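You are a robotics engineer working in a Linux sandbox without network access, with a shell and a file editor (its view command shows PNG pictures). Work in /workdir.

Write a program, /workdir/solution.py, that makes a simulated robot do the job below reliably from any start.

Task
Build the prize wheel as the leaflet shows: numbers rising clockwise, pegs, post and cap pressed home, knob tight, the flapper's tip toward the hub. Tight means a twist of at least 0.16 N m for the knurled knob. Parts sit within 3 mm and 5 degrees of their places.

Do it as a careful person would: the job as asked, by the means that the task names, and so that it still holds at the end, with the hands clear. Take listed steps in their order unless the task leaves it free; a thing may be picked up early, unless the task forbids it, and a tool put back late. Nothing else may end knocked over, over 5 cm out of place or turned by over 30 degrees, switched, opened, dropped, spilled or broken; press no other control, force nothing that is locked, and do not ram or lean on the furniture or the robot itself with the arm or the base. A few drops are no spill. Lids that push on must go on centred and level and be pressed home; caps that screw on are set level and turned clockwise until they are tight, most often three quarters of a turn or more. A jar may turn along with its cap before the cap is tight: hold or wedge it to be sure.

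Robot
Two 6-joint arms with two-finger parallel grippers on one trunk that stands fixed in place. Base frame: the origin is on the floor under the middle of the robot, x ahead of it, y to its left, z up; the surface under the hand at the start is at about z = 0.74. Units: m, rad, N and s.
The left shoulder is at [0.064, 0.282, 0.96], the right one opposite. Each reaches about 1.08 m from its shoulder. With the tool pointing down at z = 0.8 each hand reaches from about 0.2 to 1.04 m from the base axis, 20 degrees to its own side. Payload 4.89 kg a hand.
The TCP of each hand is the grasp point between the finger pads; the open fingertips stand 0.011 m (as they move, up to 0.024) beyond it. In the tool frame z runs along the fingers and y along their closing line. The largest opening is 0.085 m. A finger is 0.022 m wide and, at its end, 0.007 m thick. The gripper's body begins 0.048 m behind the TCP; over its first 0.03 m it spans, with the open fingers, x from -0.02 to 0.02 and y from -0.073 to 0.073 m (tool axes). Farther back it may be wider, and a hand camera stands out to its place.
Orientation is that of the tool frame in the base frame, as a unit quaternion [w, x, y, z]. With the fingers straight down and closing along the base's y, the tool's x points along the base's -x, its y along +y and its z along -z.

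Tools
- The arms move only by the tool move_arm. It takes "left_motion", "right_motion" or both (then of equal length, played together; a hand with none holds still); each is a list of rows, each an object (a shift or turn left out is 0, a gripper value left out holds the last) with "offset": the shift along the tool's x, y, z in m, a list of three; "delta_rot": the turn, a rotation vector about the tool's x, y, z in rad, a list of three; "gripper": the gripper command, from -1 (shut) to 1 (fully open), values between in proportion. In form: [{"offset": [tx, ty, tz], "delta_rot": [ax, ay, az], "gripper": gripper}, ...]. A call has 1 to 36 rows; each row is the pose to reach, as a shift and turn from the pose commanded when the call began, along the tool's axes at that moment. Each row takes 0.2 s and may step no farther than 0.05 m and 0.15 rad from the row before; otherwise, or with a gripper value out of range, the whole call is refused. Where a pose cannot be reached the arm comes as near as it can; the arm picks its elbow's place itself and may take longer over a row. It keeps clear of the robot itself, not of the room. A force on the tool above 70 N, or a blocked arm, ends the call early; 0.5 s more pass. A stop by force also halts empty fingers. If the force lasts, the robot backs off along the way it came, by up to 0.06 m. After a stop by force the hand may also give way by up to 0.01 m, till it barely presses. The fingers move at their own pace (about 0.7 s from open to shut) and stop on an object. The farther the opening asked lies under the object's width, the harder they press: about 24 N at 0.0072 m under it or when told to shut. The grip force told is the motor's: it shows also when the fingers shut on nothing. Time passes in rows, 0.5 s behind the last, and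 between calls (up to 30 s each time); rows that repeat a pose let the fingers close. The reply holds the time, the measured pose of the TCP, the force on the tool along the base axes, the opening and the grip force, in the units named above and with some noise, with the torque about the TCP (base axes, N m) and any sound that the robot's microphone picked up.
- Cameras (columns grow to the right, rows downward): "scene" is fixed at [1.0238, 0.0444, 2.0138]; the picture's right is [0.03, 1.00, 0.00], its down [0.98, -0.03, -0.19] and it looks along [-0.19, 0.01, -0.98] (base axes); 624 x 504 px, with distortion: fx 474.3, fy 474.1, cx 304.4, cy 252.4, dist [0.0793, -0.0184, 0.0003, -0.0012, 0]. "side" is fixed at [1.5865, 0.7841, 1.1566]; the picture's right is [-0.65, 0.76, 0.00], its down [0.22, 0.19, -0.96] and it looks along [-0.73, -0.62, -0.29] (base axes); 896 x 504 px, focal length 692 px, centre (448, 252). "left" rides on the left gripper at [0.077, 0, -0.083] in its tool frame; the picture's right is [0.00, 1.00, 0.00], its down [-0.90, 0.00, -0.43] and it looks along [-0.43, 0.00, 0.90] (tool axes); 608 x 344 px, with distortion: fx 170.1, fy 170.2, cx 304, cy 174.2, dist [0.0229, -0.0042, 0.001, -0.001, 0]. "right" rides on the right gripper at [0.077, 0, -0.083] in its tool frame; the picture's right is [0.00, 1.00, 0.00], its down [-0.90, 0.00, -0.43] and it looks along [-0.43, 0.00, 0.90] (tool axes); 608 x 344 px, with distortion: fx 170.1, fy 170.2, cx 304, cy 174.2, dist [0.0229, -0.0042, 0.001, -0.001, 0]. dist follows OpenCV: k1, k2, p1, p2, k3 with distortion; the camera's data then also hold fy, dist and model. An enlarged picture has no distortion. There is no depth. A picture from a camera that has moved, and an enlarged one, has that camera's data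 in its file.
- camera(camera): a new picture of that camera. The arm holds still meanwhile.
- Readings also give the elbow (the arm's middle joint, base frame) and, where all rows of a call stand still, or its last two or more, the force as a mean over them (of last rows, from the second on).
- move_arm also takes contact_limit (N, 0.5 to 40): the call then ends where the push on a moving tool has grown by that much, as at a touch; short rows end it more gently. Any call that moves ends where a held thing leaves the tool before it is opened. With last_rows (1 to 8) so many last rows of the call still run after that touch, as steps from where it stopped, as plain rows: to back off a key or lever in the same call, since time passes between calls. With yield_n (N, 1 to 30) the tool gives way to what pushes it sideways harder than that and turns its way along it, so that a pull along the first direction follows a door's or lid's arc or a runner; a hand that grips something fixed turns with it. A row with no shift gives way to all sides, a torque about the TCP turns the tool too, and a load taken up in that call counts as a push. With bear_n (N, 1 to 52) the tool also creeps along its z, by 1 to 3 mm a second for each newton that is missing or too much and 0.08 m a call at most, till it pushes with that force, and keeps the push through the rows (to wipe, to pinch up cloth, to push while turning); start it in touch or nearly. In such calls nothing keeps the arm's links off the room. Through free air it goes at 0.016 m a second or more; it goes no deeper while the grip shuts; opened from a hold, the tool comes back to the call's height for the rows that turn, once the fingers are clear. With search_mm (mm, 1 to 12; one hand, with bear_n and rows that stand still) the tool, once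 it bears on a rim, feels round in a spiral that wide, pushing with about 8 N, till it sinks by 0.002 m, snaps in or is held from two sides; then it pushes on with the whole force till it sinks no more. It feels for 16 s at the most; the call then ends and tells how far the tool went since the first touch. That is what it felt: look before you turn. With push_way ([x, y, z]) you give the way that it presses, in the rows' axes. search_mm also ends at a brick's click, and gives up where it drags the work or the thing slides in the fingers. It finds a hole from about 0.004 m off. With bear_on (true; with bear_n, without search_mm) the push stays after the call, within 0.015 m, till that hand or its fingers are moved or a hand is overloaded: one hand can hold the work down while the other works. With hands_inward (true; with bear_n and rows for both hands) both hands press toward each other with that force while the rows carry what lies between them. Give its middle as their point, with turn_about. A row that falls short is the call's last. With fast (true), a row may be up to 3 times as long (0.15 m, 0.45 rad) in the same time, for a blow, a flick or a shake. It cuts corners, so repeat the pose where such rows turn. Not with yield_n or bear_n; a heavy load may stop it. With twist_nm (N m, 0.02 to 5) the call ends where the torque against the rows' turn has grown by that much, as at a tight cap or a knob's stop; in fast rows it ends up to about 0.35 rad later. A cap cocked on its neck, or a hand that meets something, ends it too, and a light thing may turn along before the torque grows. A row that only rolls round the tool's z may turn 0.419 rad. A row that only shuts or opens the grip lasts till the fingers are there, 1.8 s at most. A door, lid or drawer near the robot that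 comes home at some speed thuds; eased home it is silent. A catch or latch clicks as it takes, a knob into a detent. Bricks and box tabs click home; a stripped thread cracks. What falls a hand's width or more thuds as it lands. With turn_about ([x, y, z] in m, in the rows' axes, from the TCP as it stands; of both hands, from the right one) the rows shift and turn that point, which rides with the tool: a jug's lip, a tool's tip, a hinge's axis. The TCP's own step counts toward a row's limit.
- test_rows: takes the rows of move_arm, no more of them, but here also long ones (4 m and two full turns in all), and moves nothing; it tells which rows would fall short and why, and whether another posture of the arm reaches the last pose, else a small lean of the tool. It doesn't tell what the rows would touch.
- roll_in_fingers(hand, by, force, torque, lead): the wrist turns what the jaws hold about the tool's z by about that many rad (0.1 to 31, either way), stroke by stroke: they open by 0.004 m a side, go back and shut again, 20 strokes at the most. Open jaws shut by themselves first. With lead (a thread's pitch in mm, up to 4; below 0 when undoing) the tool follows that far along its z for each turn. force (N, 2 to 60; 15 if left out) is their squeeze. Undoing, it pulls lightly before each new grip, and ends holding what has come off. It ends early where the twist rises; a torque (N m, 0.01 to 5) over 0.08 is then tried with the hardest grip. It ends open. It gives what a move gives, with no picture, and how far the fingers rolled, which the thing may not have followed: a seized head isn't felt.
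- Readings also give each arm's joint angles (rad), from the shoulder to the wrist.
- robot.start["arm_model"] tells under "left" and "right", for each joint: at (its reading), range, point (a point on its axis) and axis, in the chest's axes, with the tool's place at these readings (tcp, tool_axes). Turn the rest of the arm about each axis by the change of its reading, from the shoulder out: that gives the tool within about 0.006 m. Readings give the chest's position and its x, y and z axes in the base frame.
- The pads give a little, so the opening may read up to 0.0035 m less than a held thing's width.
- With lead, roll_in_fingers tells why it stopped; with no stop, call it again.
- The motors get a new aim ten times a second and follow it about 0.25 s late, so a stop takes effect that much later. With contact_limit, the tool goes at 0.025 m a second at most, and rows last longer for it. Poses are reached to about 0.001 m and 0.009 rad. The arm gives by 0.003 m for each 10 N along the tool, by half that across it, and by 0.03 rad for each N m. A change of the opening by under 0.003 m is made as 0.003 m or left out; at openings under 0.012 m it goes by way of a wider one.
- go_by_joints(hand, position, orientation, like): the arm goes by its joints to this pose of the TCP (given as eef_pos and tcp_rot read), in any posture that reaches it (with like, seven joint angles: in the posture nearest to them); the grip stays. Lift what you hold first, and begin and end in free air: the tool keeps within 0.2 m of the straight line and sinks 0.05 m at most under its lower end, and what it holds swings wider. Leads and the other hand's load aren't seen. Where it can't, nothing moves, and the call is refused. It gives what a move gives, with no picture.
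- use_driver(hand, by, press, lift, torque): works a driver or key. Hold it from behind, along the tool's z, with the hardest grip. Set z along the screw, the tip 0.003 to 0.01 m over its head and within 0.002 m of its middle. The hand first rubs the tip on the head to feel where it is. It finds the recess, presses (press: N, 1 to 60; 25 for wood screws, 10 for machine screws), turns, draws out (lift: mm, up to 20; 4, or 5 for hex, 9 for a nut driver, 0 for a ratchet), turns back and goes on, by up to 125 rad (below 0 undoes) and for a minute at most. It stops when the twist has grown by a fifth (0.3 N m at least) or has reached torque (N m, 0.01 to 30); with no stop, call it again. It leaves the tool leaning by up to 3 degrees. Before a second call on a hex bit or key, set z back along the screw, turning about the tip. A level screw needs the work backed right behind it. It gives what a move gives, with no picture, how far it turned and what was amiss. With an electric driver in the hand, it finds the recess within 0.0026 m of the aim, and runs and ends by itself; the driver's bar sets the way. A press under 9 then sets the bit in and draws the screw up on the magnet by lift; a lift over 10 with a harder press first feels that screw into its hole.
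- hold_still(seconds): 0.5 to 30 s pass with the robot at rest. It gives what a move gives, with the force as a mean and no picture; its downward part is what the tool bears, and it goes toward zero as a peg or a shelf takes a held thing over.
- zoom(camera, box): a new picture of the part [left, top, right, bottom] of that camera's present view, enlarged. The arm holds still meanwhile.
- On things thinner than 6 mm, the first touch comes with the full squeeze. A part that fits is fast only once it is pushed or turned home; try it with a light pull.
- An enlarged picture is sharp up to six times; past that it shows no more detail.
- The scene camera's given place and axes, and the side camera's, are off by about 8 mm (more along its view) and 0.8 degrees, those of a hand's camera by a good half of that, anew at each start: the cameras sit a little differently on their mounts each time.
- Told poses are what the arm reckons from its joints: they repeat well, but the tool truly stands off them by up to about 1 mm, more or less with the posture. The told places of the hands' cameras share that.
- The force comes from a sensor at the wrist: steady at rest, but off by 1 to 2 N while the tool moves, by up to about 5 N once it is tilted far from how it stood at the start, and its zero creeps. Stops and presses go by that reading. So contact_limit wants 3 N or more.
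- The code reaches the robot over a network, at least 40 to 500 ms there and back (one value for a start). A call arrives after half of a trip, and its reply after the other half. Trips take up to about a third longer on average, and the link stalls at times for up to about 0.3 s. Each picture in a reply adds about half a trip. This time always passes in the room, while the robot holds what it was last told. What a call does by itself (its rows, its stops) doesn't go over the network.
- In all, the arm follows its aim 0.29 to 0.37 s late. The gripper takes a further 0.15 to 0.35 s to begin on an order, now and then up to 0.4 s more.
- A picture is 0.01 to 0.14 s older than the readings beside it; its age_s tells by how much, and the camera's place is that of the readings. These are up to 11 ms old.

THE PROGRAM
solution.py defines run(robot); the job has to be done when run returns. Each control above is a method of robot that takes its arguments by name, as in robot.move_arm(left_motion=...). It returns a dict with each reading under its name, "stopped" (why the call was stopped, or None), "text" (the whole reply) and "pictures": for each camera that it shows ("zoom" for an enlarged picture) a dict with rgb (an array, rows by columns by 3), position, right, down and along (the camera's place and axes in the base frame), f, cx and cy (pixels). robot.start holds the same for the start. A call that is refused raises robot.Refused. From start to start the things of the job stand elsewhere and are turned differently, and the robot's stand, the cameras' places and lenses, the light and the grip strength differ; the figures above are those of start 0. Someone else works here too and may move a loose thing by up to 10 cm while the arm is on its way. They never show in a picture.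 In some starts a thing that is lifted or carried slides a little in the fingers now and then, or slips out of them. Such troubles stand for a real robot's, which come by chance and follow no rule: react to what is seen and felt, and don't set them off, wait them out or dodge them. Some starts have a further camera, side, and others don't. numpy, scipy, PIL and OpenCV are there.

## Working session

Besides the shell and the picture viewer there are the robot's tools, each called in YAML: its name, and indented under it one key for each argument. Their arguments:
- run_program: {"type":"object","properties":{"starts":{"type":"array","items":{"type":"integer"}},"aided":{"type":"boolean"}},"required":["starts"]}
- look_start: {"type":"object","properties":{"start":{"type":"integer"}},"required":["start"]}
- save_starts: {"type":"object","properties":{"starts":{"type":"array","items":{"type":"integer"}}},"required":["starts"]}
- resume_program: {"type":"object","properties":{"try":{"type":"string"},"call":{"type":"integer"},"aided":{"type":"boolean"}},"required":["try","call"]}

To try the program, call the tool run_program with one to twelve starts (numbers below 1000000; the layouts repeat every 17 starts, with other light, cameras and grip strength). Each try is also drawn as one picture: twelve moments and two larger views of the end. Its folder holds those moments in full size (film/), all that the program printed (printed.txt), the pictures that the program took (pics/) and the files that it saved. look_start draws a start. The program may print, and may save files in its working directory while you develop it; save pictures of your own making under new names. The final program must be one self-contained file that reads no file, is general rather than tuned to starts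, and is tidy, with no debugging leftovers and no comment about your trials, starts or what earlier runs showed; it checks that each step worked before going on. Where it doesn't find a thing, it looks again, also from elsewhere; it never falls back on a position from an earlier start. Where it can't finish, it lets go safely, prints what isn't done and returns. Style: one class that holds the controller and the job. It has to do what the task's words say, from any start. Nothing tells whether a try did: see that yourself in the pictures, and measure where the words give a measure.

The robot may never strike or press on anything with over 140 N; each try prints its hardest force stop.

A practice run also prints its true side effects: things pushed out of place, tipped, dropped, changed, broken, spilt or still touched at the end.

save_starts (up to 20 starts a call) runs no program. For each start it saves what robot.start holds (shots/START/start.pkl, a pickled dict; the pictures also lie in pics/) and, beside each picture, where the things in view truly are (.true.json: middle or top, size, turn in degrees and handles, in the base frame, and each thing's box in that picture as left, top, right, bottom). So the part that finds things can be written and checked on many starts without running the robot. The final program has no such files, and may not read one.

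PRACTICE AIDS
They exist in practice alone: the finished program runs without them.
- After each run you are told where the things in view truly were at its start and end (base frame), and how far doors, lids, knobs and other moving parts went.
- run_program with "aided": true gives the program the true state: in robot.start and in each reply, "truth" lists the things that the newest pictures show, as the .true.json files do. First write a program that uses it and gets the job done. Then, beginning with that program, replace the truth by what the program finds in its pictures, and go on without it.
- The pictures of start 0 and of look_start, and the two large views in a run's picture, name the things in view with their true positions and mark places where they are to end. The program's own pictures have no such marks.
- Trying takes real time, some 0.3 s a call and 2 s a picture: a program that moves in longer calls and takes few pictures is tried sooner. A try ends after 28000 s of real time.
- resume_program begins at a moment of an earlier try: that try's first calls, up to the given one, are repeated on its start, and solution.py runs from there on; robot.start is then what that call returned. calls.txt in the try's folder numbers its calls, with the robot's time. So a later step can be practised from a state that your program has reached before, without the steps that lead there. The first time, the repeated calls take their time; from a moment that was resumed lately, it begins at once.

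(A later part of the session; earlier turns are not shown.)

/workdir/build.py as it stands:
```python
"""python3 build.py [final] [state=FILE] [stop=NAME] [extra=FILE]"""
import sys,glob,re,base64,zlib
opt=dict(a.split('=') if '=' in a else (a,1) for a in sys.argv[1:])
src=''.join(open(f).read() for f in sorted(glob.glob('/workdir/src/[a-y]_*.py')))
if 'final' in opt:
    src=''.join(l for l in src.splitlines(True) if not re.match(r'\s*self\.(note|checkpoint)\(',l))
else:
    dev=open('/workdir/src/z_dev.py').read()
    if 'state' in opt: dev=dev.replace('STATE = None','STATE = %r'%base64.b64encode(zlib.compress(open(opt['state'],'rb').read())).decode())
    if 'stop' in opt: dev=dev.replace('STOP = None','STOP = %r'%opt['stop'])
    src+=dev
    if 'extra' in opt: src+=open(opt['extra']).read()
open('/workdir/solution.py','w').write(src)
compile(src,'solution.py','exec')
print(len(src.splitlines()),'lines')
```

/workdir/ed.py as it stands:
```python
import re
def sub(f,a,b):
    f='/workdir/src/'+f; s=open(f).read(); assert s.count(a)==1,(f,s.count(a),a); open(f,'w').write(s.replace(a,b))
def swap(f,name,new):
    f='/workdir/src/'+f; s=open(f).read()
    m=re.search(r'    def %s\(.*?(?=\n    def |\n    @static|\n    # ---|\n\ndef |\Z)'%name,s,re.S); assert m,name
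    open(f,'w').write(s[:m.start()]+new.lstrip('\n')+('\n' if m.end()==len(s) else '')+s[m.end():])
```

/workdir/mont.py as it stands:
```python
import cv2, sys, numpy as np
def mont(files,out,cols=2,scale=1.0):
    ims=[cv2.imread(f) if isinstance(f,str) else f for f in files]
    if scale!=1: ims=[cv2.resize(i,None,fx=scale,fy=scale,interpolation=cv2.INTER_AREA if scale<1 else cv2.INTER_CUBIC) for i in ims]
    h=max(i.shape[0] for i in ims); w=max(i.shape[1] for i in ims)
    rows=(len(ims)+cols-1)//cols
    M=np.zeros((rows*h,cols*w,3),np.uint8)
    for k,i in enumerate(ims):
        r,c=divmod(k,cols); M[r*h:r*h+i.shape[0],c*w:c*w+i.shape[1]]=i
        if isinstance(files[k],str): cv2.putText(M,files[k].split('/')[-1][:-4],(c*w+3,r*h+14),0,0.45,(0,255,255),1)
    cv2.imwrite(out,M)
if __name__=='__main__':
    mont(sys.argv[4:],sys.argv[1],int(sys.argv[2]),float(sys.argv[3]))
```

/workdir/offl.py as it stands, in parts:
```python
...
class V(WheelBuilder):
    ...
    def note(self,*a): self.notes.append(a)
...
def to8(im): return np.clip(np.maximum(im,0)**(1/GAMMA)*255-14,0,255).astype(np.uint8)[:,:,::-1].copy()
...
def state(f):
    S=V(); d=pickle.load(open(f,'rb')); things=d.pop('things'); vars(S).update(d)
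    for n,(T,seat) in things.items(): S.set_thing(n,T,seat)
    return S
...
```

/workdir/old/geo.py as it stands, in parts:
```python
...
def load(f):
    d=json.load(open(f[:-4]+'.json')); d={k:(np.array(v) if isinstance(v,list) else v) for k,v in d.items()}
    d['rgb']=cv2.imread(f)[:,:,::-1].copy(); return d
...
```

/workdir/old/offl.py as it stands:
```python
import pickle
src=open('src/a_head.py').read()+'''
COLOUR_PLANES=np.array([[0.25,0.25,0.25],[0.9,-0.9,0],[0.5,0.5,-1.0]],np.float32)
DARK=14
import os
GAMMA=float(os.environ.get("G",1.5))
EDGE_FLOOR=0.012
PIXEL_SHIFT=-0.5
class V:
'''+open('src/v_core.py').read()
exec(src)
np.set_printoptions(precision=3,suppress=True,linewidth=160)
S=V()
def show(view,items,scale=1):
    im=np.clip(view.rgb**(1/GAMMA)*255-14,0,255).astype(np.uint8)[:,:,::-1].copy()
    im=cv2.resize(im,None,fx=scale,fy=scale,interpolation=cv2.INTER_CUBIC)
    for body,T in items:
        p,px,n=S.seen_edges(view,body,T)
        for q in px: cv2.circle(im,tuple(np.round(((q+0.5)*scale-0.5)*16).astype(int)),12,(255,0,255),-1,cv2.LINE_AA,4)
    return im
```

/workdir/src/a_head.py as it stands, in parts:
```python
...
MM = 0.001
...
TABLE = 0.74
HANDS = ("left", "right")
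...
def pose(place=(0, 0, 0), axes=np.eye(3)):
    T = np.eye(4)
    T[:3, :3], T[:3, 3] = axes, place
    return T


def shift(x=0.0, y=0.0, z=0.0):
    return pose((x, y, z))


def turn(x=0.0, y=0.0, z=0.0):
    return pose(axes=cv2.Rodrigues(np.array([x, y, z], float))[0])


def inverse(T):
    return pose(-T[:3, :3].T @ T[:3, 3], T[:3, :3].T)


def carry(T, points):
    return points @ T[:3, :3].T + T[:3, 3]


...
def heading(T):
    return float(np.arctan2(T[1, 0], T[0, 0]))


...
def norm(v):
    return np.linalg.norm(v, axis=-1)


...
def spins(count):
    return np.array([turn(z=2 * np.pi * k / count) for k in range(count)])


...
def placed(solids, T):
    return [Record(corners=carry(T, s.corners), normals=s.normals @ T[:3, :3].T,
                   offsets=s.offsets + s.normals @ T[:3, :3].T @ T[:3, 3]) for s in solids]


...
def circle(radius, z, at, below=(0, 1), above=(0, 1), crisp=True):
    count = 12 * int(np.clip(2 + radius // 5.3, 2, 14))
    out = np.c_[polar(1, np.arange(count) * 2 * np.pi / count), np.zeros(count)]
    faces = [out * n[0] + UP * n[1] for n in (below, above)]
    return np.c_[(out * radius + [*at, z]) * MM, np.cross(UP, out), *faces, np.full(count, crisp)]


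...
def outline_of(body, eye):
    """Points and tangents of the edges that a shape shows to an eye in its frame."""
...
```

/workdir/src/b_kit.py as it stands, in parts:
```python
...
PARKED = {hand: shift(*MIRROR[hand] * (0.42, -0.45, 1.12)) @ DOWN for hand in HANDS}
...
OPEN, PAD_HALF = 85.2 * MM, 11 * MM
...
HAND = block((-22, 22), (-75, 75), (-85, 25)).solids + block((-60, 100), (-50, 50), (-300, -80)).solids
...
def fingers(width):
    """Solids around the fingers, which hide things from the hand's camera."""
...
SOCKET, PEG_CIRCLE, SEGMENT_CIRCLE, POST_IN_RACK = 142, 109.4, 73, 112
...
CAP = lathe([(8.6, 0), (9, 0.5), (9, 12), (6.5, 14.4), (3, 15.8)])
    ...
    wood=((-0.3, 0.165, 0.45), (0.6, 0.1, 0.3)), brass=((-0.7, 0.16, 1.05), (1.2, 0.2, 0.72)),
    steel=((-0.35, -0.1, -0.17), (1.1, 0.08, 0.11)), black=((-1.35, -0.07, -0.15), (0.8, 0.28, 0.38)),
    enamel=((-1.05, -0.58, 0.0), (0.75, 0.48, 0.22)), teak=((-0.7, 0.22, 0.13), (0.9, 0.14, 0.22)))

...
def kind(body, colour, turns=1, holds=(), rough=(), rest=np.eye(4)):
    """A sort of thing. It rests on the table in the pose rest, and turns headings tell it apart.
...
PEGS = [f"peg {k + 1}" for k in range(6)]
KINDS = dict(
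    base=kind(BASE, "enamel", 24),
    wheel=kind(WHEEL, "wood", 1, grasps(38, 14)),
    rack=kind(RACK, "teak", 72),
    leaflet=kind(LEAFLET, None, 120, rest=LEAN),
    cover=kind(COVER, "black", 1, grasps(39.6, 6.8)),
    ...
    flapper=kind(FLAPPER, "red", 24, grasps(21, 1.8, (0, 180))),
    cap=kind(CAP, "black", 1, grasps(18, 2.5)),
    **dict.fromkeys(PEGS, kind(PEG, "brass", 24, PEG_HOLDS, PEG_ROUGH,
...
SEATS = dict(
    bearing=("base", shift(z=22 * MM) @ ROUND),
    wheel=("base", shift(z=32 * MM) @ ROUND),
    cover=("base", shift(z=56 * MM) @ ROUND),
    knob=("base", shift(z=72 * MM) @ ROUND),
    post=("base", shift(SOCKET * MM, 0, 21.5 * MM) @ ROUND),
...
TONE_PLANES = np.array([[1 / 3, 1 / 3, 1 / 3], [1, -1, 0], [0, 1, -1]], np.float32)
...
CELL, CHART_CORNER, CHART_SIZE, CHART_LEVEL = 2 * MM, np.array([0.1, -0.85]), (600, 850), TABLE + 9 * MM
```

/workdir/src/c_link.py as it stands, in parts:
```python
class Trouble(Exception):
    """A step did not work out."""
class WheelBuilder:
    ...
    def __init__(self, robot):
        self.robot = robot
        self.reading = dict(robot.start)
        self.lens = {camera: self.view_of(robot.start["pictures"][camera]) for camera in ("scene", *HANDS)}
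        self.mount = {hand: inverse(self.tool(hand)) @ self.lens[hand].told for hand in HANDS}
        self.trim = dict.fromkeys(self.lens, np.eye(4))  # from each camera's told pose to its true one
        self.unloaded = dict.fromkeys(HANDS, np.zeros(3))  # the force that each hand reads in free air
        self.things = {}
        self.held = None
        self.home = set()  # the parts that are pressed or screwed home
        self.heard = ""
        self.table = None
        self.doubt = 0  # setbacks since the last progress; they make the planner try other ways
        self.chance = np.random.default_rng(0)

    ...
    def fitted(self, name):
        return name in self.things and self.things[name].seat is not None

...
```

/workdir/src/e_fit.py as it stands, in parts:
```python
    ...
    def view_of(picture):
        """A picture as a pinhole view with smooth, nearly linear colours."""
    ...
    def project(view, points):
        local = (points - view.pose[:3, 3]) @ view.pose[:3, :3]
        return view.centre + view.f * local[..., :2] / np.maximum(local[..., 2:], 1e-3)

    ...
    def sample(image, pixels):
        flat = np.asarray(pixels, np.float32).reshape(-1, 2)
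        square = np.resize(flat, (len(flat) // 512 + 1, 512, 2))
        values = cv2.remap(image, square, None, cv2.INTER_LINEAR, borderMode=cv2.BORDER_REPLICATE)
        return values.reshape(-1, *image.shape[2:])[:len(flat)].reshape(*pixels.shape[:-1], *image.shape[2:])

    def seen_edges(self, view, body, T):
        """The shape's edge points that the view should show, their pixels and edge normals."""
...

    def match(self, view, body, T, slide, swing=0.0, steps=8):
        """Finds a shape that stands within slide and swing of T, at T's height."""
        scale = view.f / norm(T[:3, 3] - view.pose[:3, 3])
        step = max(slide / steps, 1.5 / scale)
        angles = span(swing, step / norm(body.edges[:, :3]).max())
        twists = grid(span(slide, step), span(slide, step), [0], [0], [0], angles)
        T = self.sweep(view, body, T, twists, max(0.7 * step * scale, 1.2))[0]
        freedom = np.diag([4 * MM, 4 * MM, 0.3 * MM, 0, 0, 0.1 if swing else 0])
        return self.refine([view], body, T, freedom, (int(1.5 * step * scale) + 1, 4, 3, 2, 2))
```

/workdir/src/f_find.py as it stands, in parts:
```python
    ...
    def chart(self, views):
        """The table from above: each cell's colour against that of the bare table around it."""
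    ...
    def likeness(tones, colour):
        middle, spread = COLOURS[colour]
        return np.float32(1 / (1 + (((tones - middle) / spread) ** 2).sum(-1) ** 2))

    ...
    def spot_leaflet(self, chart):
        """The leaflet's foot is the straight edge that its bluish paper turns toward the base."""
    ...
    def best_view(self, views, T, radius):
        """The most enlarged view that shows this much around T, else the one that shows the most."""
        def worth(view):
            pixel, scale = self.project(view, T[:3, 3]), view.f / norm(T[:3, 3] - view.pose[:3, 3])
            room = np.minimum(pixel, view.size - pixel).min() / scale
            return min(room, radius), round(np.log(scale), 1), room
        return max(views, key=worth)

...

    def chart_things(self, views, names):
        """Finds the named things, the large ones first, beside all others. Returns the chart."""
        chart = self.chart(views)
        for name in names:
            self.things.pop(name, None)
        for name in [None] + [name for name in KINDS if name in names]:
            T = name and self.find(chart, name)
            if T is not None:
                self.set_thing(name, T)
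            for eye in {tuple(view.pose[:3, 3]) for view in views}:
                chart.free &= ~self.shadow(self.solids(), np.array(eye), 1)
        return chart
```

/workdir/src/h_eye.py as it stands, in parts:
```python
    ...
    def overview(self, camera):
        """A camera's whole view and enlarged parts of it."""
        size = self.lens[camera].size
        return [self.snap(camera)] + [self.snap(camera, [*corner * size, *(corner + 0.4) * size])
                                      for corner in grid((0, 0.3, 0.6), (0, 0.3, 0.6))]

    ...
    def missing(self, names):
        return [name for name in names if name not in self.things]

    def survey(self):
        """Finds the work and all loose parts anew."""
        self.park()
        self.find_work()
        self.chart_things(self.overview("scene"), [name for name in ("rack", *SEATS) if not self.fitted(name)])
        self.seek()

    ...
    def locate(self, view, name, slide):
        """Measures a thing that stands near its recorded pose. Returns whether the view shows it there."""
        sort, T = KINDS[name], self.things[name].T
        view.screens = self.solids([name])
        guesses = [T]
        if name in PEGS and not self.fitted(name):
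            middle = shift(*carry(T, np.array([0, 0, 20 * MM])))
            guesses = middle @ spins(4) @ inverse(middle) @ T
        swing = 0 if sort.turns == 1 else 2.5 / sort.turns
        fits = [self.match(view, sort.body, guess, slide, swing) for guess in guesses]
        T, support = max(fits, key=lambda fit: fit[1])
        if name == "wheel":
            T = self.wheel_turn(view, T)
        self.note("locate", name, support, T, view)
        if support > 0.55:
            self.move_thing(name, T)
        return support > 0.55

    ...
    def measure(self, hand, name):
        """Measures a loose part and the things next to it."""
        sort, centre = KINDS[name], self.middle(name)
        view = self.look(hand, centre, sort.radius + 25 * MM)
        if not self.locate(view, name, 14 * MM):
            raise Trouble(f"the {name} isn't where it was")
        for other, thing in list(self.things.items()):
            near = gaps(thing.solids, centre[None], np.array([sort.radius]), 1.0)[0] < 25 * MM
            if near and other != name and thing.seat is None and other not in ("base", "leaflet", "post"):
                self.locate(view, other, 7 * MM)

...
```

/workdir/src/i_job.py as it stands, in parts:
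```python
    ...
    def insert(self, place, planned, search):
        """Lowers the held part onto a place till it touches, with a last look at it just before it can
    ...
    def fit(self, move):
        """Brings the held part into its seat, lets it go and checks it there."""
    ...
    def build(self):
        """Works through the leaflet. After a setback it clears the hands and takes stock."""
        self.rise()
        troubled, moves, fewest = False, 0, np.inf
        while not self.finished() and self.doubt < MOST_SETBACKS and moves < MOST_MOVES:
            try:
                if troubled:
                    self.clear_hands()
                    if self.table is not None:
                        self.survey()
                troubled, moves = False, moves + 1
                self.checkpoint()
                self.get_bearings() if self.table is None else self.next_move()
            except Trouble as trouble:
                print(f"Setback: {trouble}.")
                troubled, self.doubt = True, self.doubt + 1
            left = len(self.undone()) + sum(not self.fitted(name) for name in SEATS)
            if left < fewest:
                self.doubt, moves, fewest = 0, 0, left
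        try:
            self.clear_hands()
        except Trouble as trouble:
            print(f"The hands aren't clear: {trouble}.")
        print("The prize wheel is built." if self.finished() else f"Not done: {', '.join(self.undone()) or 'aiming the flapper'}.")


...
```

```bash
cd /workdir; cat >> offl.py <<'EOF'
import json,os
def overviews(run):
    """[(camera, [pictures])] of each overview that a run took"""
    fs=sorted(glob.glob(f'runs/{run}/pics/*.json'),key=lambda f:int(os.path.basename(f).split('_')[0])); out=[]
    for k,f in enumerate(fs):
        n,c=os.path.basename(f)[:-5].split('_')
        if int(n)>0 and c!='zoom': out.append((c,fs[k:k+10]))
    return out
def views_of(S,cam,fs):
    vs=[]
    for f in fs:
        d=json.load(open(f)); d['rgb']=cv2.imread(f[:-5]+'.png')[:,:,::-1]
        v=S.view_of(d); v.pose=v.told@S.trim[cam]
        if cam=='scene': v.arms=[x for h in HANDS for x in placed(HAND,PARKED[h])]
        else: v.arms=placed(fingers(OPEN),v.told@inverse(S.mount[cam]))
        vs.append(v)
    return vs
def chart_image(S,chart,z=2):
    im=np.clip(np.exp(chart.tones@np.linalg.inv(TONE_PLANES).T)*150,0,255).astype(np.uint8)[:,:,::-1].copy()
    im=cv2.resize(im,None,fx=z,fy=z,interpolation=cv2.INTER_CUBIC); eye=chart.views[0].pose[:3,3]
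    for n,th in S.things.items():
        p,_=outline_of(KINDS[n].body,carry(inverse(th.T),eye)); p=carry(th.T,p); r=p-eye
        q=(eye[:2]+r[:,:2]*(eye[2]-CHART_LEVEL)/-r[:,2:]-CHART_CORNER)/CELL*z+0.5
        for a in q[::2]: cv2.circle(im,(int(a[1]*16),int(a[0]*16)),10,(255,0,255),-1,cv2.LINE_AA,4)
    return im
EOF
cat > view/s1.py <<'EOF'
import sys; sys.path.insert(0,'/workdir')
from offl import *
run,k=sys.argv[1],int(sys.argv[2])
S=state(sorted(glob.glob(f'runs/{run}/state*.pkl'))[1]); cam,fs=overviews(run)[k]
vs=views_of(S,cam,fs); S.notes=[]
ch=S.chart_things(vs,[n for n in KINDS if n!='base'])
print(cam,' '.join('%s %.2f/%.2f'%(n[1][:3]+n[1][-1],n[2],n[3]) for n in S.notes))
cv2.imwrite('view/a.png',chart_image(S,ch)[200:1000,200:1500])
for n,xy in eval(sys.argv[3]) if len(sys.argv)>3 else ():
    c=np.int32((np.array(xy)-CHART_CORNER)/CELL); print(n,ch.tones[c[0]-2:c[0]+3,c[1]-2:c[1]+3].reshape(-1,3).mean(0))
EOF
python3 view/s1.py 018_start19 1 '[("cap",(0.627,0.046)),("ghost",(0.602,-0.1126))]'; cp view/a.png view/b.png; python3 view/s1.py 018_start18 1 '[("bearing",(0.416,-0.331)),("b2",(0.430,-0.331))]'
```

```text
scene whel 0.68/0.95 rack 0.52/0.86 leat 1.00/0.96 covr 0.58/0.96 seg1 0.64/0.98 seg2 0.78/0.85 seg3 0.75/0.71 seg4 0.80/0.97 seg5 0.78/0.82 seg6 0.73/0.91 post 1.00/0.88 beag 0.82/0.96 knob 0.66/0.91 flar 0.79/0.96 capp 0.48/0.55 peg1 0.67/0.69 peg2 0.66/0.95 peg3 0.60/0.98 peg4 0.57/0.91 peg5 0.52/0.91 peg6 0.47/0.95
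cap [-1.297 -0.233 -0.285]
ghost [-0.799 -0.001 -0.016]
scene whel 0.70/0.98 rack 0.63/0.84 leat 1.00/0.96 covr 0.53/0.93 seg1 0.66/0.90 seg2 0.79/0.80 seg3 0.75/0.79 seg4 0.82/0.97 seg5 0.74/0.92 seg6 0.76/0.99 post 1.00/0.85 beag 0.19/0.88 knob 0.78/1.00 flar 0.75/0.97 capp 0.45/1.00 peg1 0.72/0.84 peg2 0.72/0.90 peg3 0.68/0.76 peg4 0.66/0.96 peg5 0.61/0.83 peg6 0.38/0.79
bearing [-1.592 -0.106 -0.146]
b2 [-0.949 -0.222 -0.232]
```

View /workdir/view/b.png

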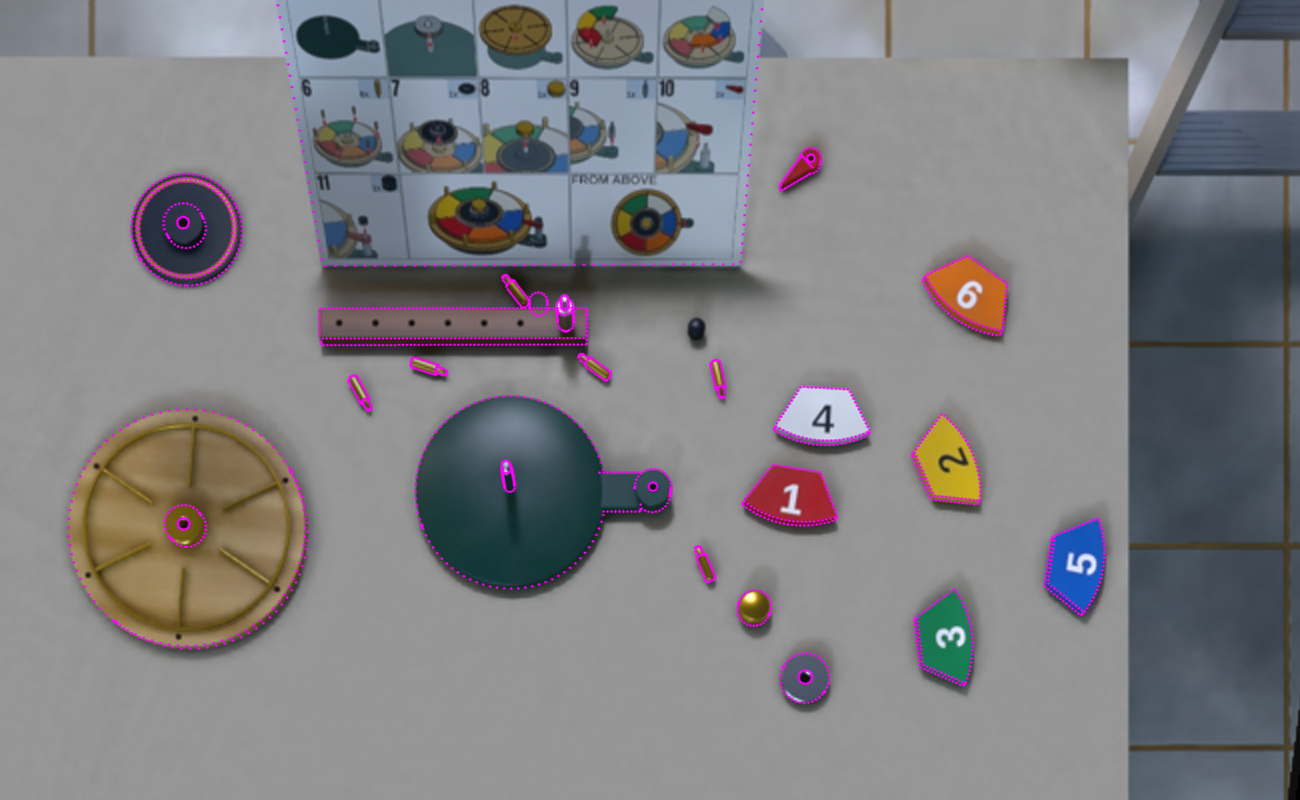

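View /workdir/view/a.png

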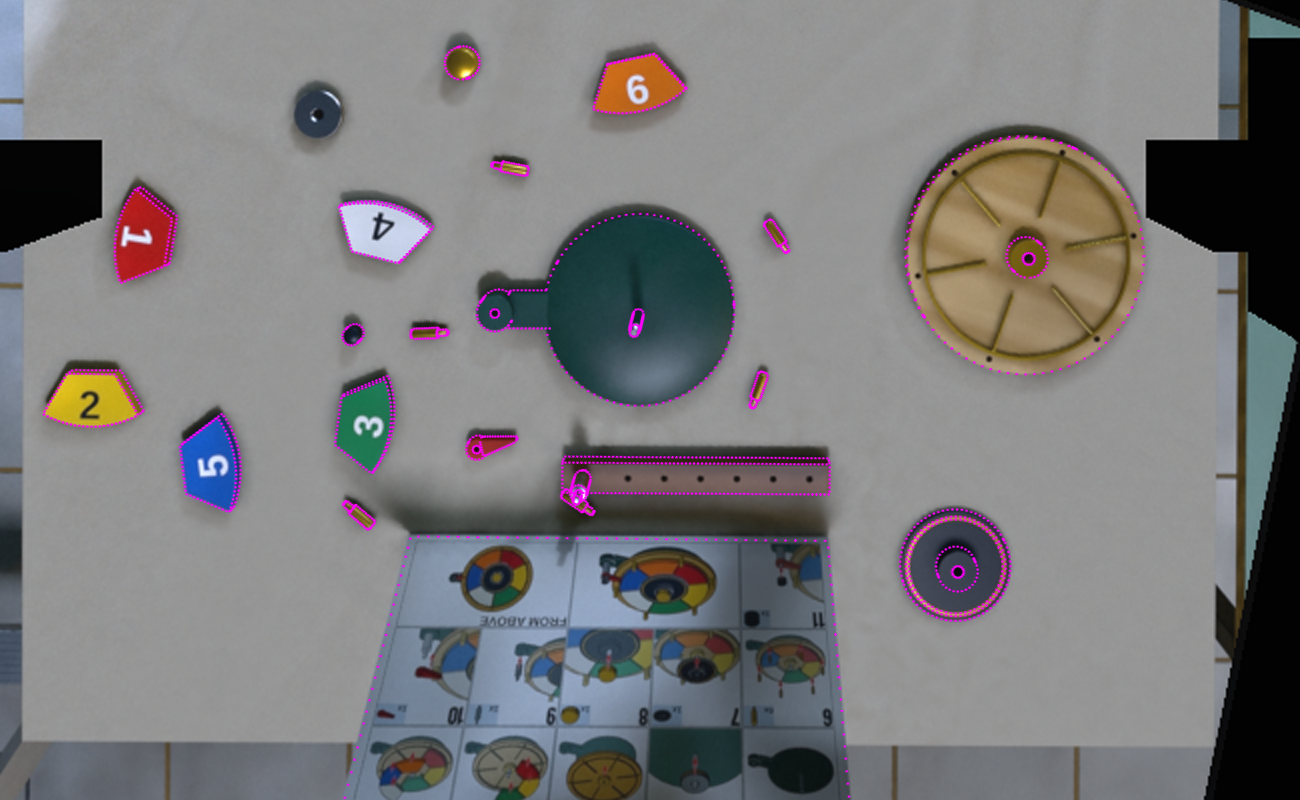

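```bash
cd /workdir; python3 - <<'EOF'
from ed import *
swap('f_find.py','spot','''
    def spots(self, chart, sort):
        """The free places whose colours best fill the sort's outline and end there: poses and merits."""
        like = self.likeness(chart.tones, sort.colour) * chart.free
        solids = placed(sort.body.solids, sort.rest)
        half = int(sort.radius / CELL) + 6
        patch = cv2.boxFilter(like, -1, (half, half))
        rows, columns = np.nonzero(patch >= 0.2 * patch.max())
        first = np.maximum([rows.min() - half, columns.min() - half], 0)
        like = like[first[0]:rows.max() + half, first[1]:columns.max() + half]
        best, angles = np.zeros_like(like), np.zeros_like(like)
        for spin in spins(sort.turns):
            inside = np.zeros((2 * half + 1,) * 2, np.uint8)
            for s in placed(solids, spin):
                cells = np.int32(np.round(8 * (s.corners[:, 1::-1] / CELL + half)))
                cv2.fillConvexPoly(inside, cv2.convexHull(np.ascontiguousarray(cells)), 1, shift=3)
            border = cv2.dilate(inside, np.ones((7, 7), np.uint8)) - inside
            kernel = np.float32(inside / inside.sum() - 0.7 * border / border.sum())
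            merit = cv2.filter2D(like, -1, kernel, borderType=cv2.BORDER_CONSTANT)
            angles[merit > best], best = heading(spin), np.maximum(merit, best)
        found = []
        while len(found) < 4 and best.max() > 0.12:
            _, merit, _, cell = cv2.minMaxLoc(best)
            place = shift(*(CHART_CORNER + (first + cell[::-1]) * CELL), TABLE)
            found.append((place @ turn(z=angles[cell[::-1]]) @ sort.rest, merit))
            cv2.circle(best, cell, half - 3, 0, -1)
        return found
''')
swap('f_find.py','find','''
    def find(self, chart, name, ghosts):
        """Looks for a thing in the free part of the chart, but not at the ghosts. Returns its pose, or None."""
        sort = KINDS[name]
        guesses = [self.spot_leaflet(chart)] if name == "leaflet" else self.spots(chart, sort)
        if name == "post" and "rack" in self.things:
            guesses = [(self.things["rack"].T @ shift(end * POST_IN_RACK * MM, 0, 15 * MM), 0.6) for end in (-1, 1)]
        if name in PEGS:
            guesses += [(T @ shift(z=40 * MM) @ turn(x=np.pi), merit) for T, merit in guesses]
        fits = [(0.8, None)]
        for T, merit in guesses:
            view = self.best_view(chart.views, T, min(sort.radius, 0.22))
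            view.screens = self.solids(without=[name])
            slide = np.clip(0.15 * sort.radius, 3 * MM, 9 * MM)
            T, support = self.match(view, sort.body, T, slide, 0 if sort.turns == 1 else 2.5 / sort.turns)
            self.note("find", name, merit, support, T)
            if all(norm(ghost - T[:3, 3]) > 6 * MM for ghost in ghosts):
                fits.append((support + 0.5 * merit, T))
        return max(fits, key=lambda fit: fit[0])[1]
''')
sub('f_find.py','def chart_things(self, views, names):','def chart_things(self, views, names, ghosts=()):')
sub('f_find.py','self.find(chart, name)','self.find(chart, name, ghosts)')
sub('b_kit.py','steel=((-0.35, -0.1, -0.17), (1.1, 0.08, 0.11))','steel=((-0.45, -0.13, -0.19), (1.1, 0.11, 0.12))')
sub('h_eye.py','''        self.chart_things(self.overview("scene"), [name for name in ("rack", *SEATS) if not self.fitted(name)])''','''        self.chart_things(self.overview("scene"), [name for name in ("rack", *SEATS) if not self.fitted(name)], self.ghosts)''')
sub('h_eye.py','''            raise Trouble(f"the {name} isn't where it was")
        for other''','''            self.ghosts.append(self.things[name].T[:3, 3])
            raise Trouble(f"the {name} isn't where it was")
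        for other''')
sub('c_link.py','''        self.table = None
''','''        self.table = None
        self.ghosts = []  # places where a close look did not bear the scene camera out
''')
sub('i_job.py','self.doubt, moves, fewest = 0, 0, left','self.doubt, self.ghosts, moves, fewest = 0, [], 0, left')
sub('h_eye.py','''        swing = 0 if sort.turns == 1 else 2.5 / sort.turns
        fits''','''        swing = 0 if sort.turns == 1 or name == "rack" else 2.5 / sort.turns
        fits''')
EOF
cat > t_find.py <<'EOF'
from offl import *
def report(tag,S,t):
    out=[]
    for n in KINDS:
        c=[(x[3]+0.5*x[2],x[2],x[3],x[4]) for x in S.notes if x[0]=='find' and x[1]==n]
        if not c: continue
        c.sort(key=lambda x:-x[0]); b=c[0]
        rest=[x for x in c[1:] if norm((x[3]-b[3])[:2,3])>0.045]
        if b[0]<1.02: out.append('%s %.2f/%.2f'%(n[:3]+n[-1],b[1],b[2]))
        if rest and rest[0][0]>0.68 and not(n in PEGS[:5]): out.append('[2nd %s %.2f/%.2f]'%(n[:3]+n[-1],*rest[0][1:3]))
    print(tag,'%.1fs'%(time.time()-t),S.missing(KINDS),' '.join(out),flush=True)
for a in sys.argv[1:] or map(str,range(17)):
    if '_' not in a:
        S=V(); views=[S.view_of(d['pic']) for d in pickle.load(open(f'survey/{a}.pkl','rb'))]
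        for v in views: v.arms=[x for h in HANDS for x in placed(HAND,PARKED[h])]
        t=time.time(); S.chart_things(views,list(KINDS)); report(a,S,t)
        G=pickle.load(open(f'survey/found{a}.pkl','rb'))
        for n,th in S.things.items():
            d=min(norm((G[m]-th.T)[:2,3]) for m in (PEGS if n in PEGS else [n]) if m in G)
            if d>0.004: print('   differs',n,d)
    else:
        S=state(sorted(glob.glob(f'runs/{a}/state*.pkl'))[1]); cam,fs=overviews(a)[1]; S.notes=[]
        t=time.time(); S.chart_things(views_of(S,cam,fs),[n for n in KINDS if n!='base']); report(a,S,t)
EOF
python3 t_find.py 018_start17 018_start18 018_start19 018_start20 & python3 t_find.py; wait
```

```text
018_start17 6.8s [] [2nd rack 0.32/0.54] [2nd peg6 0.15/0.69]
0 8.0s [] [2nd rack 0.32/0.57]
018_start18 6.4s [] [2nd rack 0.30/0.56] [2nd capp 0.45/0.53] peg6 0.38/0.79
1 6.2s [] [2nd rack 0.29/0.60] [2nd capp 0.39/0.71] [2nd peg6 0.14/0.62]
018_start19 6.7s [] [2nd knob 0.38/0.49] capp 0.45/0.71 [2nd capp 0.48/0.55] peg6 0.68/0.67
2 6.8s [] [2nd rack 0.32/0.53] [2nd post 0.60/0.41] [2nd knob 0.39/0.70] [2nd capp 0.45/0.76] peg6 0.62/0.67 [2nd peg6 0.19/0.61]
018_start20 5.9s [] [2nd rack 0.29/0.64] [2nd knob 0.41/0.55] [2nd capp 0.63/0.62] peg6 0.64/0.68 [2nd peg6 0.12/0.67]
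3 6.7s [] base 0.69/0.60 whel 0.65/0.49 rack 0.66/0.67 [2nd rack 0.30/0.61] seg1 0.76/0.62 [2nd knob 0.42/0.57] [2nd capp 0.54/0.77] [2nd peg6 0.14/0.61]
4 5.6s [] [2nd rack 0.32/0.55] [2nd knob 0.29/0.58]
5 5.6s [] [2nd rack 0.32/0.56] [2nd knob 0.28/0.55] [2nd capp 0.31/0.70] [2nd peg6 0.30/0.58]
6 5.7s [] base 0.67/0.63 [2nd rack 0.35/0.56] [2nd peg6 0.18/0.62]
7 6.2s [] [2nd rack 0.28/0.63]
8 5.6s [] whel 0.71/0.61 [2nd knob 0.47/0.78] [2nd capp 0.31/0.61] [2nd peg6 0.20/0.64]
9 6.3s [] [2nd rack 0.32/0.66] [2nd knob 0.37/0.62] [2nd peg6 0.21/0.66]
10 5.7s [] whel 0.68/0.66 [2nd rack 0.31/0.60] [2nd knob 0.38/0.66] peg6 0.52/0.66
11 5.6s [] [2nd rack 0.30/0.54] [2nd post 0.60/0.40] [2nd capp 0.37/0.52]
12 6.0s [] [2nd capp 0.36/0.69] [2nd peg6 0.13/0.64]
13 5.6s [] [2nd rack 0.31/0.52] [2nd post 0.60/0.45] [2nd knob 0.30/0.58] [2nd capp 0.32/0.71] [2nd peg6 0.25/0.72]
14 5.2s [] [2nd rack 0.30/0.69] [2nd knob 0.40/0.58]
15 5.4s [] [2nd rack 0.32/0.69] beag 0.38/0.77 [2nd knob 0.40/0.56] [2nd capp 0.31/0.72] [2nd peg6 0.27/0.58]
16 4.8s [] [2nd rack 0.24/0.56] [2nd post 0.60/0.45] [2nd knob 0.29/0.57] [2nd peg6 0.12/0.66]
```

```bash
cd /workdir; cat > view/s2.py <<'EOF'
import sys; sys.path.insert(0,'/workdir')
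from offl import *
R={}
class W(V):
    def find(self,chart,name,ghosts):
        self.notes=[]; T=super().find(chart,name,ghosts)
        for x in self.notes:
            view=self.best_view(chart.views,x[4],min(KINDS[name].radius,0.22)); view.screens=self.solids([name])
            pts,px,nm=self.seen_edges(view,KINDS[name].body,x[4])
            if len(px)<12: continue
            sm=np.log(view.rgb)@COLOUR_PLANES.T/GAMMA
            jump=norm(self.sample(sm,px+nm*1.5)-self.sample(sm,px-nm*1.5))
            m=(jump/(jump+0.1)).mean(); q=np.percentile(jump,30)
            true=min(norm((self.G[k]-x[4])[:2,3]) for k in (PEGS if name in PEGS else [name]))<0.006
            near=min(norm((self.G[k]-x[4])[:2,3]) for k in (PEGS if name in PEGS else [name]))<0.05
            if true or not near: R.setdefault((name[:3],true),[]).append((x[2],x[3],m,q))
        return T
for a in range(17):
    S=W(); views=[S.view_of(d['pic']) for d in pickle.load(open(f'survey/{a}.pkl','rb'))]
    for v in views: v.arms=[x for h in HANDS for x in placed(HAND,PARKED[h])]
    S.G=pickle.load(open(f'survey/found{a}.pkl','rb'))
    S.chart_things(views,list(KINDS))
pickle.dump(R,open('view/R.pkl','wb'))
for k in sorted(R):
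    v=np.array(R[k]); f=np.min if k[1] else np.max
    print(k,len(v),f(v,0).round(2),np.percentile(v,15 if k[1] else 85,axis=0).round(2),'score %.2f'%f(v[:,1]+v[:,2]+0.5*v[:,0]))
EOF
python3 view/s2.py
```

```text
('bas', np.False_) 11 [0.17 0.59 0.54 0.08] [0.16 0.51 0.49 0.04] score 1.20
('bas', np.True_) 17 [0.61 0.6  0.71 0.17] [0.62 0.81 0.79 0.33] score 1.65
('bea', np.False_) 19 [0.54 0.54 0.49 0.02] [0.37 0.3  0.37 0.02] score 1.12
('bea', np.True_) 17 [0.38 0.77 0.68 0.15] [0.53 0.83 0.69 0.18] score 1.75
('cap', np.False_) 45 [0.54 0.77 0.68 0.14] [0.4  0.68 0.61 0.08] score 1.71
('cap', np.True_) 17 [0.4  0.89 0.84 0.45] [0.5  1.   0.87 0.61] score 2.05
('cov', np.False_) 42 [0.28 0.46 0.44 0.04] [0.18 0.36 0.41 0.03] score 0.97
('cov', np.True_) 17 [0.42 0.77 0.78 0.31] [0.55 0.94 0.79 0.46] score 1.86
('fla', np.True_) 17 [0.63 0.94 0.87 0.74] [0.65 0.96 0.87 0.78] score 2.14
('kno', np.False_) 51 [0.47 0.78 0.73 0.21] [0.36 0.57 0.57 0.08] score 1.75
('kno', np.True_) 17 [0.61 0.9  0.87 0.68] [0.64 0.93 0.88 0.72] score 2.13
('lea', np.True_) 17 [1.   0.75 0.63 0.12] [1.   0.76 0.65 0.13] score 1.90
('peg', np.False_) 163 [0.3  0.72 0.77 0.43] [0.25 0.59 0.6  0.09] score 1.46
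('peg', np.True_) 306 [0.33 0.66 0.75 0.25] [0.48 0.77 0.81 0.38] score 1.74
('pos', np.False_) 17 [0.6  0.45 0.45 0.04] [0.6  0.41 0.41 0.03] score 1.16
('pos', np.True_) 17 [0.6  0.76 0.76 0.28] [0.6  0.86 0.77 0.3 ] score 1.82
('rac', np.False_) 39 [0.37 0.69 0.66 0.17] [0.34 0.61 0.55 0.06] score 1.45
('rac', np.True_) 17 [0.59 0.67 0.72 0.14] [0.65 0.8  0.73 0.19] score 1.73
('seg', np.False_) 53 [0.61 0.52 0.54 0.04] [0.32 0.31 0.38 0.02] score 1.12
('seg', np.True_) 102 [0.57 0.62 0.67 0.18] [0.73 0.76 0.8  0.36] score 1.85
('whe', np.False_) 51 [0.19 0.39 0.42 0.03] [0.17 0.29 0.36 0.01] score 0.88
('whe', np.True_) 17 [0.54 0.49 0.66 0.16] [0.65 0.7  0.77 0.27] score 1.47
```

```bash
cd /workdir; python3 - <<'EOF'
from ed import *
sub('e_fit.py','''    def match(self, view, body''','''    def contrast(self, view, body, T):
        """How sharply the colour changes across the shape's edges, from 0 to 1."""
        _, pixels, normals = self.seen_edges(view, body, T)
        inner, outer = (np.log(self.sample(view.rgb, pixels + side * normals)) for side in (-1.5, 1.5))
        jump = norm((outer - inner) @ COLOUR_PLANES.T) / GAMMA
        return float((jump / (jump + 0.1)).sum() / max(len(jump), 12))

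    def match(self, view, body''')
sub('f_find.py','''        fits = [(0.8, None)]
''','''        fits = [(1.35 + 0.35 * min(17 * MM / sort.radius, 1), None)]  # shadows pass for small things more easily
''')
sub('f_find.py','''            self.note("find", name, merit, support, T)
''','''            support += self.contrast(view, sort.body, T)
            self.note("find", name, merit, support, T)
''')
EOF
sed -i 's/b\[0\]<1.02/b[0]<1.85/; s/rest\[0\]\[0\]>0.68/rest[0][0]>1.55/' t_find.py
python3 t_find.py 018_start17 018_start18 018_start19 018_start20 & python3 t_find.py; wait; python3 build.py
```

```text
018_start17 5.3s [] 
0 6.0s [] peg6 0.33/1.67
018_start18 5.0s [] 
1 5.5s [] 
018_start19 5.4s ['cap'] capp 0.45/1.33
2 6.8s [] [2nd knob 0.39/1.39] [2nd capp 0.45/1.38]
018_start20 6.3s [] [2nd capp 0.63/1.32] peg6 0.64/1.51
3 5.8s [] base 0.69/1.31 whel 0.65/1.15 rack 0.66/1.41 [2nd capp 0.54/1.45]
4 5.6s [] 
5 5.6s [] 
6 5.9s [] base 0.67/1.36 seg5 0.74/1.47 beag 0.52/1.54
7 6.2s [] beag 0.57/1.56 peg6 0.36/1.67
8 5.7s [] whel 0.71/1.37 [2nd knob 0.47/1.51] peg6 0.48/1.57
   differs peg 6 0.03594010653223997
9 6.3s [] 
10 5.8s [] whel 0.68/1.38 rack 0.70/1.40 peg6 0.52/1.48
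11 5.7s [] 
12 5.9s [] 
13 5.7s [] 
   differs peg 6 0.036293861754825144
14 5.7s [] post 0.60/1.52
15 6.4s [] beag 0.38/1.56 peg6 0.55/1.57
16 5.9s [] 
1767 lines
```

```bash
cd /workdir; cat > view/s3.py <<'EOF'
import sys; sys.path.insert(0,'/workdir')
from offl import *
run=sys.argv[1]
S=state(sorted(glob.glob(f'runs/{run}/state*.pkl'))[1]); cam,fs=overviews(run)[1]
vs=views_of(S,cam,fs); S.notes=[]
ch=S.chart_things(vs,[n for n in KINDS if n!='base'])
ims=[]
for x in S.notes:
    if x[1]==sys.argv[2]:
        print(x[2:4],x[4][:3,3]); v=S.best_view(vs,x[4],0.02); v.screens=[]; p=np.int32(S.project(v,x[4][:3,3]))
        im=cv2.resize(to8(v.rgb)[max(p[1]-30,0):p[1]+30,max(p[0]-30,0):p[0]+30],None,fx=5,fy=5,interpolation=cv2.INTER_CUBIC)
        for q in S.seen_edges(v,KINDS[x[1]].body,x[4])[1]: cv2.circle(im,tuple(np.int32((q-np.maximum(p-30,0)+0.5)*5)),1,(255,0,255),-1)
        ims.append(cv2.resize(im,(300,300)))
cv2.imwrite('view/a.png',np.hstack(ims))
EOF
python3 view/s3.py 018_start19 cap
```

```text
(0.48048901557922363, 1.0511877238750458) [ 0.602 -0.113  0.74 ]
(0.4564319849014282, 0.9277386367321014) [ 0.575 -0.157  0.74 ]
(0.45020949840545654, 1.3347691297531128) [ 0.653 -0.081  0.74 ]
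(0.44109994173049927, 0.7579159140586853) [ 0.575 -0.115  0.74 ]
```

View /workdir/view/a.png

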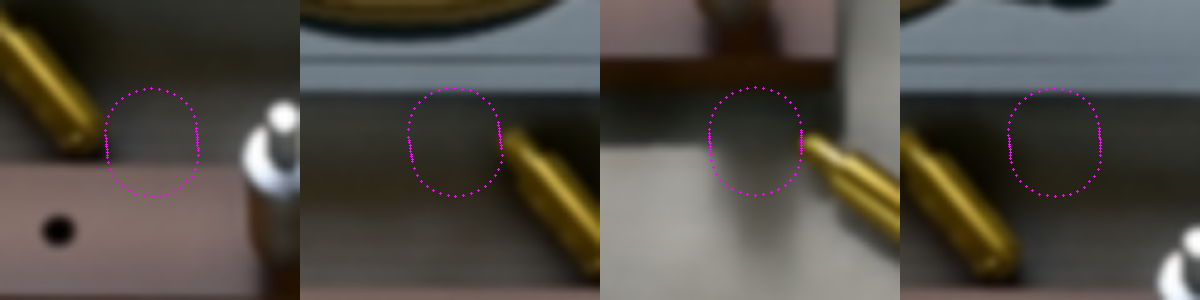

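```bash
cd /workdir; python3 - <<'EOF'
from ed import *
sub('f_find.py','''        like = like[first[0]:rows.max() + half, first[1]:columns.max() + half]
''','''        like, taken = (np.float32(a[first[0]:rows.max() + half, first[1]:columns.max() + half]) for a in (like, ~chart.free))
''')
sub('f_find.py','''            merit = cv2.filter2D(like, -1, kernel, borderType=cv2.BORDER_CONSTANT)
''','''            merit = cv2.filter2D(like, -1, kernel, borderType=cv2.BORDER_CONSTANT) \\
                - cv2.filter2D(taken, -1, np.float32(0.3 * border / border.sum()))
''')
sub('f_find.py','while len(found) < 4 and best.max() > 0.12:','while len(found) < (8 if sort.turns == 1 else 3) and best.max() > 0.12:')
EOF
cat > view/s4.py <<'EOF'
import sys; sys.path.insert(0,'/workdir')
from offl import *
for a in [*range(17),'018_start17','018_start18','018_start19','018_start20']:
    if isinstance(a,int):
        S=V(); views=[S.view_of(d['pic']) for d in pickle.load(open(f'survey/{a}.pkl','rb'))]; G=pickle.load(open(f'survey/found{a}.pkl','rb'))
    else:
        S=state(sorted(glob.glob(f'runs/{a}/state*.pkl'))[1]); views=views_of(S,*overviews(a)[1]); G=pickle.load(open(f'survey/layout{int(a[9:])%17}.pkl','rb'))
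    ch=S.chart(views); o=[]
    for n,r in (('cap',2),('cover',14)):
        c=np.int32(np.round((G[n][:2,3]-CHART_CORNER)/CELL)); o.append(np.median(ch.tones[c[0]-r:c[0]+r+1,c[1]-r:c[1]+r+1].reshape(-1,3),0))
    print(a,*o)
EOF
python3 view/s4.py; python3 view/s3.py 018_start19 cap
```

```text
0 [-1.566 -0.256 -0.335] [-1.103 -0.024 -0.134]
1 [-1.51  -0.257 -0.302] [-0.766 -0.082 -0.172]
2 [-1.407 -0.14  -0.241] [-1.211 -0.    -0.118]
3 [-1.43  -0.156 -0.35 ] [-0.973 -0.079 -0.221]
4 [-1.542 -0.173 -0.333] [-1.453 -0.113 -0.284]
5 [-1.629 -0.228 -0.279] [-1.288 -0.05  -0.133]
6 [-1.485 -0.249 -0.336] [-1.286 -0.145 -0.235]
7 [-1.57  -0.081 -0.277] [-0.768 -0.052 -0.155]
8 [-1.67  -0.24  -0.351] [-1.395 -0.092 -0.228]
9 [-1.698 -0.226 -0.362] [-1.462 -0.031 -0.179]
10 [-1.532 -0.061 -0.192] [-0.959 -0.034 -0.121]
11 [-1.427 -0.148 -0.272] [-1.358 -0.073 -0.215]
12 [-1.548 -0.174 -0.384] [-1.216 -0.075 -0.264]
13 [-1.574 -0.229 -0.287] [-0.971 -0.082 -0.164]
14 [-1.573 -0.247 -0.328] [-1.478 -0.14  -0.254]
15 [-1.675 -0.102 -0.224] [-1.074  0.08   0.046]
16 [-1.697 -0.236 -0.315] [-1.342 -0.066 -0.184]
018_start17 [-1.472 -0.209 -0.301] [-1.142 -0.15  -0.252]
018_start18 [-1.157 -0.196 -0.254] [-0.836 -0.103 -0.186]
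018_start19 [-1.507 -0.252 -0.322] [-1.052 -0.159 -0.267]
018_start20 [-1.35  -0.321 -0.298] [-0.943 -0.145 -0.227]
(0.4309254586696625, 1.8883941173553467) [0.627 0.046 0.74 ]
(0.39929381012916565, 1.5055312514305115) [0.636 0.047 0.74 ]
(0.39395055174827576, 1.0511877238750458) [ 0.602 -0.113  0.74 ]
(0.36511504650115967, 0.9273594319820404) [ 0.575 -0.157  0.74 ]
(0.360457181930542, 1.3346312642097473) [ 0.653 -0.081  0.74 ]
(0.34686917066574097, 0.7579159140586853) [ 0.575 -0.115  0.74 ]
(0.3463178277015686, 0.7932784259319305) [ 0.575 -0.087  0.74 ]
(0.3411262035369873, 0.530385285615921) [0.575 0.021 0.74 ]
```

```bash
cd /workdir; python3 - <<'EOF'
from ed import *
sub('b_kit.py','''(0.9, 0.14, 0.22)))''','''(0.9, 0.14, 0.22)),
    rubber=((-1.4, -0.19, -0.29), (0.85, 0.22, 0.24)))''')
sub('b_kit.py','kind(CAP, "black"','kind(CAP, "rubber"')
EOF
python3 t_find.py 018_start17 018_start18 018_start19 018_start20 & python3 t_find.py; wait; python3 build.py
```

```text
018_start17 9.4s [] 
0 11.3s [] peg6 0.33/1.67
018_start18 9.9s [] peg6 0.30/1.67
1 10.1s [] 
018_start19 12.6s [] 
2 10.6s [] peg6 0.59/1.54
018_start20 9.5s [] peg6 0.53/1.51
3 10.7s [] base 0.69/1.31 whel 0.65/1.15 rack 0.66/1.41 peg5 0.39/1.66 peg6 0.47/1.61
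4 8.2s [] 
5 8.5s [] 
6 8.8s [] base 0.67/1.36 seg5 0.74/1.47 beag 0.52/1.54
7 9.3s [] beag 0.57/1.56 peg6 0.36/1.67
8 7.9s [] whel 0.71/1.37 [2nd knob 0.47/1.51] peg6 0.48/1.57
   differs peg 6 0.03594010653223997
9 8.8s [] [2nd peg6 0.19/1.48]
10 7.6s [] whel 0.68/1.38 rack 0.70/1.40 peg6 0.45/1.48
11 8.0s [] 
12 8.4s [] 
13 7.7s [] 
   differs peg 6 0.036293861754825144
14 7.5s [] post 0.60/1.52
15 8.6s [] beag 0.38/1.56 peg6 0.49/1.57
16 7.6s [] 
1769 lines
```

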